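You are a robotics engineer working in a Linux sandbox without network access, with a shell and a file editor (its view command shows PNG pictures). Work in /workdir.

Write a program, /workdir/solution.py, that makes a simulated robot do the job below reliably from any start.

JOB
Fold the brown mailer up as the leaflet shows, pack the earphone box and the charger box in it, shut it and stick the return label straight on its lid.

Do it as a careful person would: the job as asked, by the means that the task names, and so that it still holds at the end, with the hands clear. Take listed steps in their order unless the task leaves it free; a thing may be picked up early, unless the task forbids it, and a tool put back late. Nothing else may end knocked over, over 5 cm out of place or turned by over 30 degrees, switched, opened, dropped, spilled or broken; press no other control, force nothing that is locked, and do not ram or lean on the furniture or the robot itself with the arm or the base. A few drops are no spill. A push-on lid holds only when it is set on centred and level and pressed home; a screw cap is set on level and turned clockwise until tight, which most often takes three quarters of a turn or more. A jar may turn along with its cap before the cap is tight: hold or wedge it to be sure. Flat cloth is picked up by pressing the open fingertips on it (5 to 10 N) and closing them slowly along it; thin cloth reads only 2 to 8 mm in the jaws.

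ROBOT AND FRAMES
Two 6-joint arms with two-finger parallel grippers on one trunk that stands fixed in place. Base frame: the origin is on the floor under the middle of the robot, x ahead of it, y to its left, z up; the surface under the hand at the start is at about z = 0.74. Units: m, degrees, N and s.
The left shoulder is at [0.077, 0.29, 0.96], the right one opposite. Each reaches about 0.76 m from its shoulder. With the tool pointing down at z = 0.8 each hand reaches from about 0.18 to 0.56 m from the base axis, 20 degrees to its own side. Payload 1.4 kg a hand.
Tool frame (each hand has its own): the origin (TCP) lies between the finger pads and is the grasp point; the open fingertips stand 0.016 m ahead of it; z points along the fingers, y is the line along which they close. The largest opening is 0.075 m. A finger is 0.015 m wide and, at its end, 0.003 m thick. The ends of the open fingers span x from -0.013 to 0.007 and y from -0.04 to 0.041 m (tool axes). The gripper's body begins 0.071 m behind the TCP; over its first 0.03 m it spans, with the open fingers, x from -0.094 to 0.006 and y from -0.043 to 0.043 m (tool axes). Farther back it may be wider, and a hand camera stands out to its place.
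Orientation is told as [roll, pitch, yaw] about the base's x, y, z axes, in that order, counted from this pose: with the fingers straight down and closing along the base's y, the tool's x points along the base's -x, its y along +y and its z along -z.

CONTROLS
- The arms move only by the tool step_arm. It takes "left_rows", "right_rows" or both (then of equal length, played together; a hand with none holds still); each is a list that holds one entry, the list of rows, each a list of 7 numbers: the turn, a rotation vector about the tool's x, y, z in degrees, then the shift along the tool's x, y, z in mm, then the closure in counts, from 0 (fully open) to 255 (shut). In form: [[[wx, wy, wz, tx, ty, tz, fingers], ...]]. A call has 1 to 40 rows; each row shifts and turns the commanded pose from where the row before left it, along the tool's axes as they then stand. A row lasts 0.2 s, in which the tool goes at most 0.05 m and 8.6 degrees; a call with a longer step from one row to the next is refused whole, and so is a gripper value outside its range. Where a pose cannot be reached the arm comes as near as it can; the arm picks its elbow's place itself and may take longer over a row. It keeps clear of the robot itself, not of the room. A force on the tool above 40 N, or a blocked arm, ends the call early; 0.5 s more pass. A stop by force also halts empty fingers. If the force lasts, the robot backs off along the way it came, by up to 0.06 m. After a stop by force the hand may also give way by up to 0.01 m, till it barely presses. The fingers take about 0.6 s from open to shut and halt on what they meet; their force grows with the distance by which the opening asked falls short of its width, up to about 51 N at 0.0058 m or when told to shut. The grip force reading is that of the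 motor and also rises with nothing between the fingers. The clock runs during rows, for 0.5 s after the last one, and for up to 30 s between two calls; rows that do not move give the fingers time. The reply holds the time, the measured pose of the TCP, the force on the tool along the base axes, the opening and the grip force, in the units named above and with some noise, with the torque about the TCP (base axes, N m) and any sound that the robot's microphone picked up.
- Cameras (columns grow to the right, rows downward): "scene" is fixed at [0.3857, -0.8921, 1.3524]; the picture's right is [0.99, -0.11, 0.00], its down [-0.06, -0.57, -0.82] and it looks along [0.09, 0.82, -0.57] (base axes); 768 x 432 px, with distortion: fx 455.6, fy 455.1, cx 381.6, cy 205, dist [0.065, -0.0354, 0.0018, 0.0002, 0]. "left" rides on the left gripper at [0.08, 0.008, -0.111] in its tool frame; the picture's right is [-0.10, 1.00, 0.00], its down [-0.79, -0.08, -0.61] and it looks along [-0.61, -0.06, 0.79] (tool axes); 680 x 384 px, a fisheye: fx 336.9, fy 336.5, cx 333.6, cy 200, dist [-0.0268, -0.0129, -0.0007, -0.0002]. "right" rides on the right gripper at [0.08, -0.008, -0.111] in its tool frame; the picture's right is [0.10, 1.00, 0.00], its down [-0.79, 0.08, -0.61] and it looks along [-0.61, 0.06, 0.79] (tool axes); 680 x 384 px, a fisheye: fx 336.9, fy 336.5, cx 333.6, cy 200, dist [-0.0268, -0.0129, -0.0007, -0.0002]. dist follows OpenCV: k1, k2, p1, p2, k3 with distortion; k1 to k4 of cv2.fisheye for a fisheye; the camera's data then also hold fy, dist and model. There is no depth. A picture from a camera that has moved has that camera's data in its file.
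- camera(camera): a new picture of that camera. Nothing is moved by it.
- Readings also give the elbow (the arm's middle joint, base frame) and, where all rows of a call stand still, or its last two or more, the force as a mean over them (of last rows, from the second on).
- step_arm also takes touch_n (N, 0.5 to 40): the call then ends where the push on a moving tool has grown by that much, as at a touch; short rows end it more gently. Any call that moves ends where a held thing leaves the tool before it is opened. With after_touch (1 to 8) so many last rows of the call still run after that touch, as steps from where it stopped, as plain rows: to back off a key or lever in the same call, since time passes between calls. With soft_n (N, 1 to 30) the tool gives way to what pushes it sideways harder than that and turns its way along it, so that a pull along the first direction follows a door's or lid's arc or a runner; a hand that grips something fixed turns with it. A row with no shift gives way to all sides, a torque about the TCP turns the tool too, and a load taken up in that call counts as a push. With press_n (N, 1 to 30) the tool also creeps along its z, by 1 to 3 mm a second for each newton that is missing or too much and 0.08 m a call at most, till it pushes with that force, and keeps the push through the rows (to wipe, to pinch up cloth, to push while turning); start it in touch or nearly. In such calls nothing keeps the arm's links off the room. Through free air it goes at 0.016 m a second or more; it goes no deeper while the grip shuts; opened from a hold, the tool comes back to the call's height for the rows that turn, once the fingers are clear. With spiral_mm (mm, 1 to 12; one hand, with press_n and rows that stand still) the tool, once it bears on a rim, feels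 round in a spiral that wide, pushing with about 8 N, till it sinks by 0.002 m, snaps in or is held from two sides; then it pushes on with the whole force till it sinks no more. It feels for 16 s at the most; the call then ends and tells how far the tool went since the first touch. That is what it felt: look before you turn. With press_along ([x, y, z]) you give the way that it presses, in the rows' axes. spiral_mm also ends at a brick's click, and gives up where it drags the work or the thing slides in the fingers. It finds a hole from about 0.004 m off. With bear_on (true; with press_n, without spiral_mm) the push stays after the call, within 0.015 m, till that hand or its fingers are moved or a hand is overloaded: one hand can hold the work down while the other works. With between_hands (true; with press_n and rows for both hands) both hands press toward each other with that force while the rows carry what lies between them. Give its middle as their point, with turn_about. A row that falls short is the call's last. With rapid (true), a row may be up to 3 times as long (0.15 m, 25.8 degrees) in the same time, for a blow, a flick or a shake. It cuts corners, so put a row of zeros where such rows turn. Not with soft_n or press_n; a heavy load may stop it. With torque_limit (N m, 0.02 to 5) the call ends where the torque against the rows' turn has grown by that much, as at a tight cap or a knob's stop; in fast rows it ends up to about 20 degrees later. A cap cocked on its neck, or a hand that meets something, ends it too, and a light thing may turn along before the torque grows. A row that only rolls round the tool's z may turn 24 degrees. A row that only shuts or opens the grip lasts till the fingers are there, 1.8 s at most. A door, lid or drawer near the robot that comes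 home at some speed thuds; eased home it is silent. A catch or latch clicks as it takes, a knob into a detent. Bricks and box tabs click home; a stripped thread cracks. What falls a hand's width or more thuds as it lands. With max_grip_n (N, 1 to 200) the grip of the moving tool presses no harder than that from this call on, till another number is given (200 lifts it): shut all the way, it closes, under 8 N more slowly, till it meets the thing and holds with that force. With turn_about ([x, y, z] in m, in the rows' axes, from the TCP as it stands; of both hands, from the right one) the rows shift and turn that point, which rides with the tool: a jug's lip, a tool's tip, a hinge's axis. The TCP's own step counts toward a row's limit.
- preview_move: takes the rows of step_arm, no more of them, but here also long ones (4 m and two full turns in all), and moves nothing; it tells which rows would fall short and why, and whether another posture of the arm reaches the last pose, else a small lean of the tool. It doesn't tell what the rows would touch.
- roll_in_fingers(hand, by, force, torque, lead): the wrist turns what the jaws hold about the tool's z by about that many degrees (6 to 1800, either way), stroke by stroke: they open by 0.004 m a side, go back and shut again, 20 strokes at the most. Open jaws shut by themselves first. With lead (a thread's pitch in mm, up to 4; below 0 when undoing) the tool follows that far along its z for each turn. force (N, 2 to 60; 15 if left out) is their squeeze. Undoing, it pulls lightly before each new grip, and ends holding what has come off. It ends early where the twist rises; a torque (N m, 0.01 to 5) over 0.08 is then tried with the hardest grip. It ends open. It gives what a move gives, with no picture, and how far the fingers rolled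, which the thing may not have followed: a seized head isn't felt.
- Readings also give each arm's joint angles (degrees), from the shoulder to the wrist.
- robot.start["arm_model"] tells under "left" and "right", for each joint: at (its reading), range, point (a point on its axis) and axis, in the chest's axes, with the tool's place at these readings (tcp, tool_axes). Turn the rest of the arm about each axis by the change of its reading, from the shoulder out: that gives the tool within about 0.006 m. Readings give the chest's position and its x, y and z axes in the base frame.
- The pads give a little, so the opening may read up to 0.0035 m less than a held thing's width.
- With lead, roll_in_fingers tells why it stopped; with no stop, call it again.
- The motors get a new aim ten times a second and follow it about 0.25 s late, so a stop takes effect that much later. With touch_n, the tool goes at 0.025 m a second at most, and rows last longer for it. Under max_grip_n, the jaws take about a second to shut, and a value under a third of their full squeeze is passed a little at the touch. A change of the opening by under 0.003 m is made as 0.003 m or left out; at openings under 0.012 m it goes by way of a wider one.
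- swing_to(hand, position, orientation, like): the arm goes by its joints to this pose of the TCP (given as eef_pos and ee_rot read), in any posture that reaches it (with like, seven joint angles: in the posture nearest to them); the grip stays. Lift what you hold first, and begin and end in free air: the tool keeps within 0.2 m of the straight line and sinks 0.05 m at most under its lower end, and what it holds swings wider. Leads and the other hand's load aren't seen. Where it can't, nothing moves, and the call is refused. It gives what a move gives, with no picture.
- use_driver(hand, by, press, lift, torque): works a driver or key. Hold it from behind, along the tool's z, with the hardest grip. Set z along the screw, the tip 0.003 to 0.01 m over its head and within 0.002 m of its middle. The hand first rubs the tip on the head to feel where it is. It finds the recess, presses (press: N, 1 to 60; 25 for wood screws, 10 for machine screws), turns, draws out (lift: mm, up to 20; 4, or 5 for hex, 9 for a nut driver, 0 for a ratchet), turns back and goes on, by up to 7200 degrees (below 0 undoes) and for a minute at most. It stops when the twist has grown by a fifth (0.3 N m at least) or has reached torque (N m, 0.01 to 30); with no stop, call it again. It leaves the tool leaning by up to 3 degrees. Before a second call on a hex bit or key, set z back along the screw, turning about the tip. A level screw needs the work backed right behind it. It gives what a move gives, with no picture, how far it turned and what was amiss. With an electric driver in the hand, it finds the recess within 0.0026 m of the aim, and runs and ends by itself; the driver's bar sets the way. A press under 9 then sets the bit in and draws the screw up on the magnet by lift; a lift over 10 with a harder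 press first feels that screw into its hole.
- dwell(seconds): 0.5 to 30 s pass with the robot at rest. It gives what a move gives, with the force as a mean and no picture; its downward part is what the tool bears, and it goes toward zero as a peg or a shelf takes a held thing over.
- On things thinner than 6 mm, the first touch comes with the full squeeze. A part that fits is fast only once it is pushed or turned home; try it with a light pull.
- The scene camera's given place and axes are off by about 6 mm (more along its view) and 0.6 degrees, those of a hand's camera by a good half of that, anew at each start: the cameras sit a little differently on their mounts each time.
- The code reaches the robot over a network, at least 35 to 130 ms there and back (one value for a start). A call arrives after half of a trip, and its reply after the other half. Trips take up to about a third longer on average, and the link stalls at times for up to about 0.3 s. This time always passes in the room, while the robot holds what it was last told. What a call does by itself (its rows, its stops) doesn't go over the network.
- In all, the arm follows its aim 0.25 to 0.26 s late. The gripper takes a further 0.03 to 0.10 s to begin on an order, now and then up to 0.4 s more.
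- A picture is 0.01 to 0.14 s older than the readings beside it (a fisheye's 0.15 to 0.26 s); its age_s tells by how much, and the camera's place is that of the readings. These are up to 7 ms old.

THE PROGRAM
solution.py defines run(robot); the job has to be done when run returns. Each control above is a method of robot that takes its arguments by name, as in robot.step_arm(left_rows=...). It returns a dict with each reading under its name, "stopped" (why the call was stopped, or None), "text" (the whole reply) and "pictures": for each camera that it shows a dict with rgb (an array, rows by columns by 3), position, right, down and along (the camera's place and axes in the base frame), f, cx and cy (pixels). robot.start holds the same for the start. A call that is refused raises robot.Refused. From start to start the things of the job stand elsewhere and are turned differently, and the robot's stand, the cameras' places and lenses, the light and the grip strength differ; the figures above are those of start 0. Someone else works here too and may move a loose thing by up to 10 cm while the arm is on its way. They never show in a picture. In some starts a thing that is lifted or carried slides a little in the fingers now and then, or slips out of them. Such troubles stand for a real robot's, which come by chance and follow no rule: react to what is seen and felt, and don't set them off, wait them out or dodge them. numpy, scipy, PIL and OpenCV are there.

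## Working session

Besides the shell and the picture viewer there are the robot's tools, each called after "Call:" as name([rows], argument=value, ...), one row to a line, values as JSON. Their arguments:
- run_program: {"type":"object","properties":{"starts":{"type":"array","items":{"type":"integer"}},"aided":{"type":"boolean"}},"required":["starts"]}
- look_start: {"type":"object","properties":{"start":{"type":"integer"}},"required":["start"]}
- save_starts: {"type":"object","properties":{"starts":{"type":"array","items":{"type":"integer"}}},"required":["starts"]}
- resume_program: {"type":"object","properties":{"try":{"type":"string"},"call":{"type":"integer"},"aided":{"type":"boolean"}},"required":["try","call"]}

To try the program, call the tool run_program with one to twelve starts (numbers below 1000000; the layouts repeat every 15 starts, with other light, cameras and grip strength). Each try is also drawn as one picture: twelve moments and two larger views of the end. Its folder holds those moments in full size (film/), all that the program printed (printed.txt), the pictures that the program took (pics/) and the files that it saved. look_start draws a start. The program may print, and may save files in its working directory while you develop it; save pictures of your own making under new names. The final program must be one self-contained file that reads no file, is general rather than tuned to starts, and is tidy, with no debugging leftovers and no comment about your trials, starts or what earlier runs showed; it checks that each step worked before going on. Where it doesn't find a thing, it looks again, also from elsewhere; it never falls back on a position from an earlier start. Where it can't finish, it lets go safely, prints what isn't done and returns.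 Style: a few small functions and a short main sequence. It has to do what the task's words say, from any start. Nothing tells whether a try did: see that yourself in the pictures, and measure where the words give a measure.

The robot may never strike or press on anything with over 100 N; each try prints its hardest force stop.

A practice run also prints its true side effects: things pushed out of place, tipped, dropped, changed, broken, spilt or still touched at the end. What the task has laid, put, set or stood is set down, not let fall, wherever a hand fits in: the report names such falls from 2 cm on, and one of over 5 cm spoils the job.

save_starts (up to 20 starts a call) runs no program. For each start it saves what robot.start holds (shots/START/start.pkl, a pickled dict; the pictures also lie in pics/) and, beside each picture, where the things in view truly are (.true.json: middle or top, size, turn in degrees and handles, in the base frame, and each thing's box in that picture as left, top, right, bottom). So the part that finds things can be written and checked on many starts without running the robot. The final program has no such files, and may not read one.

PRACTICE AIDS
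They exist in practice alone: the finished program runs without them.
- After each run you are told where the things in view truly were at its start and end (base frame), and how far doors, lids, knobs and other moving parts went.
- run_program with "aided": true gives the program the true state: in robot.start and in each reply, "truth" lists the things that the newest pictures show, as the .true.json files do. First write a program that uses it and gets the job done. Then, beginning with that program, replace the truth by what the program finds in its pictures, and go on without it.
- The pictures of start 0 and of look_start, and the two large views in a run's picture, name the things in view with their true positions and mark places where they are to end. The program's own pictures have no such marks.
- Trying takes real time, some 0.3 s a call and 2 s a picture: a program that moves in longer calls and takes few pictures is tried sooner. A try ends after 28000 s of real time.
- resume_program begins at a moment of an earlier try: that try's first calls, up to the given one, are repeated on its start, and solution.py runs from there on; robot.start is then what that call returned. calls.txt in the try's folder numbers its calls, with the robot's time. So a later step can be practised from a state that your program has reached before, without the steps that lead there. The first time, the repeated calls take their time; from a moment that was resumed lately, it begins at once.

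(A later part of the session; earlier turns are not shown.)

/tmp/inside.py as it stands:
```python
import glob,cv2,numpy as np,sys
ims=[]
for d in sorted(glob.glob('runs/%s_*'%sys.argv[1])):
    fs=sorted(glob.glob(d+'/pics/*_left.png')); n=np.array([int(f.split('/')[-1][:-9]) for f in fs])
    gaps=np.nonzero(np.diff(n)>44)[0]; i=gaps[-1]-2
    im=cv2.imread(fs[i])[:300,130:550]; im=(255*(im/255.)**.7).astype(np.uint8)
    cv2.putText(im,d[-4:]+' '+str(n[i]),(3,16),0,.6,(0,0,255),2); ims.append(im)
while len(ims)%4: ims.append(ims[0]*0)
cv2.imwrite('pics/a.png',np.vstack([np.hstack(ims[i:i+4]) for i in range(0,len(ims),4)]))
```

View /workdir/pics/b.png

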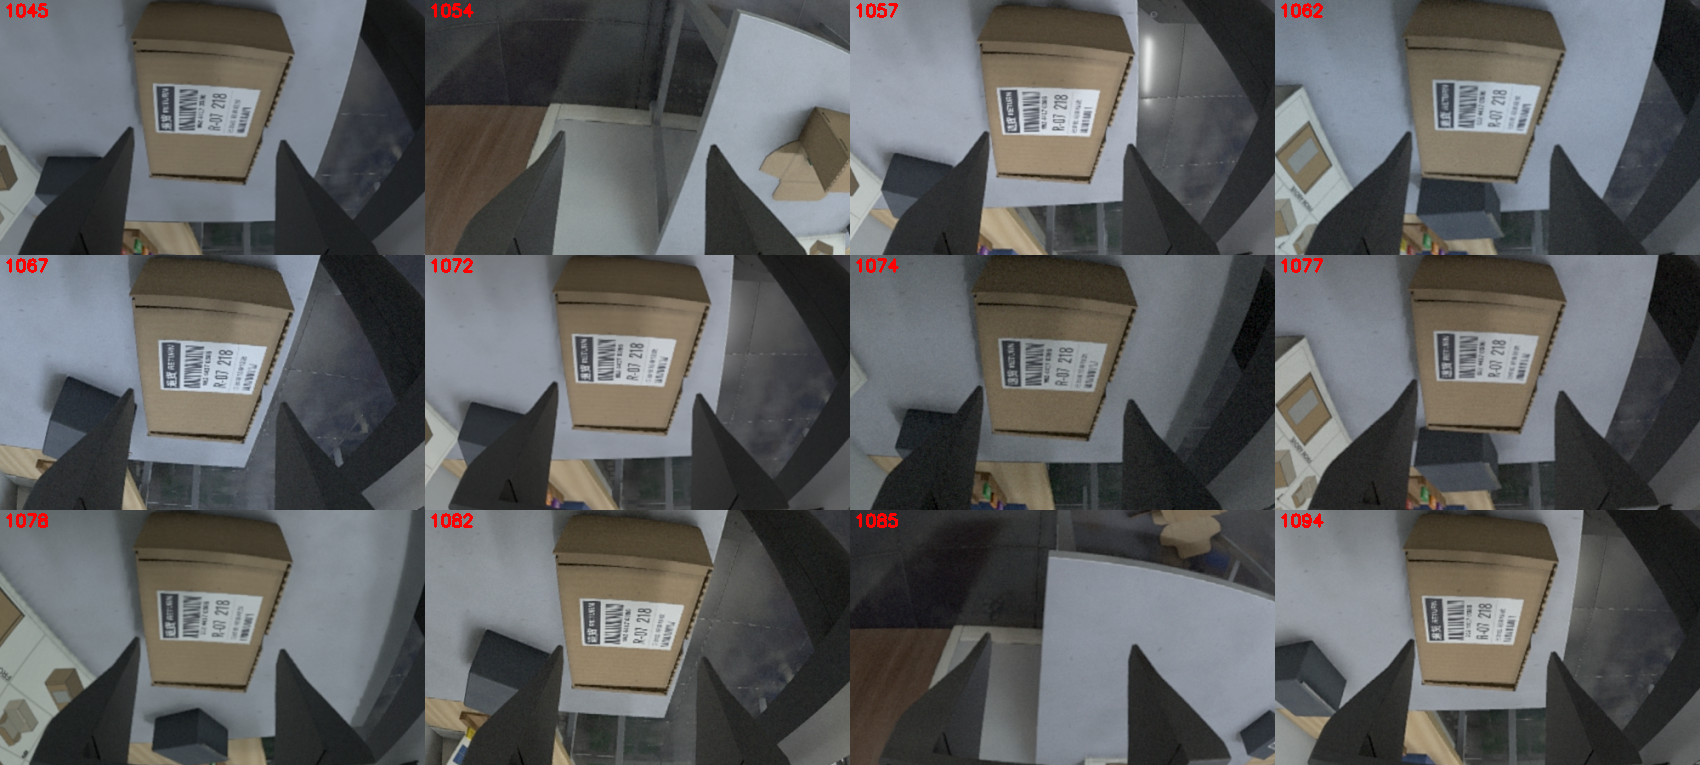

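```bash
cd /workdir; sed -i "s/^    fs=sorted/    if d[-4:] in ('1054','1085'): continue\n    fs=sorted/" /tmp/inside.py; python3 /tmp/inside.py 097
```

```text
(no output)
```

View /workdir/pics/a.png

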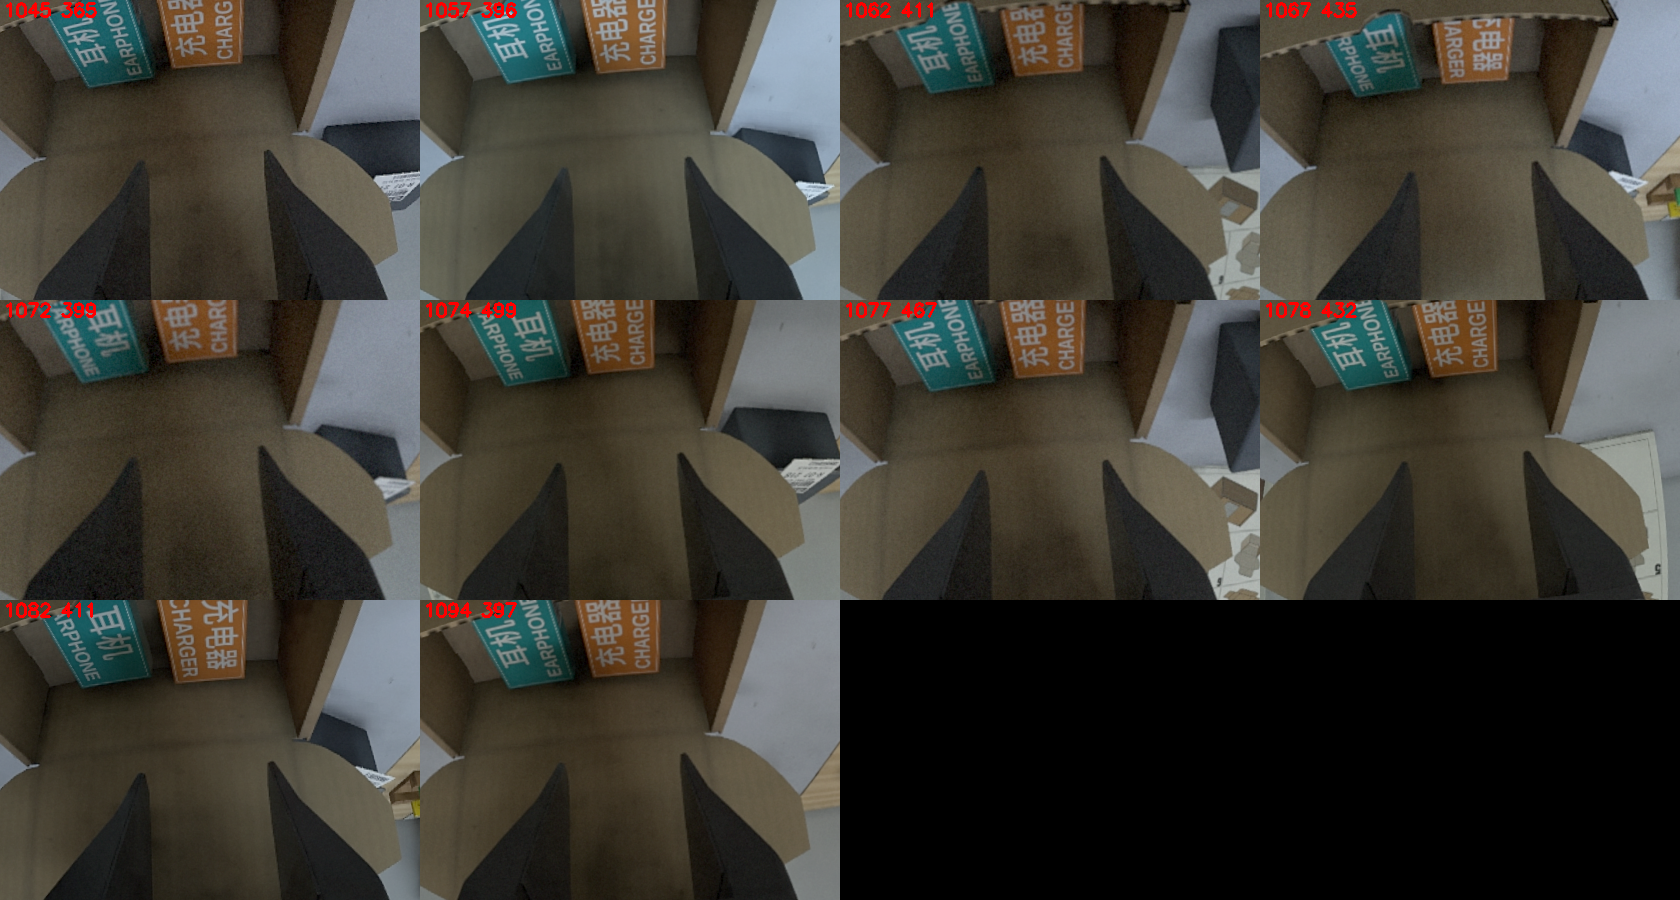

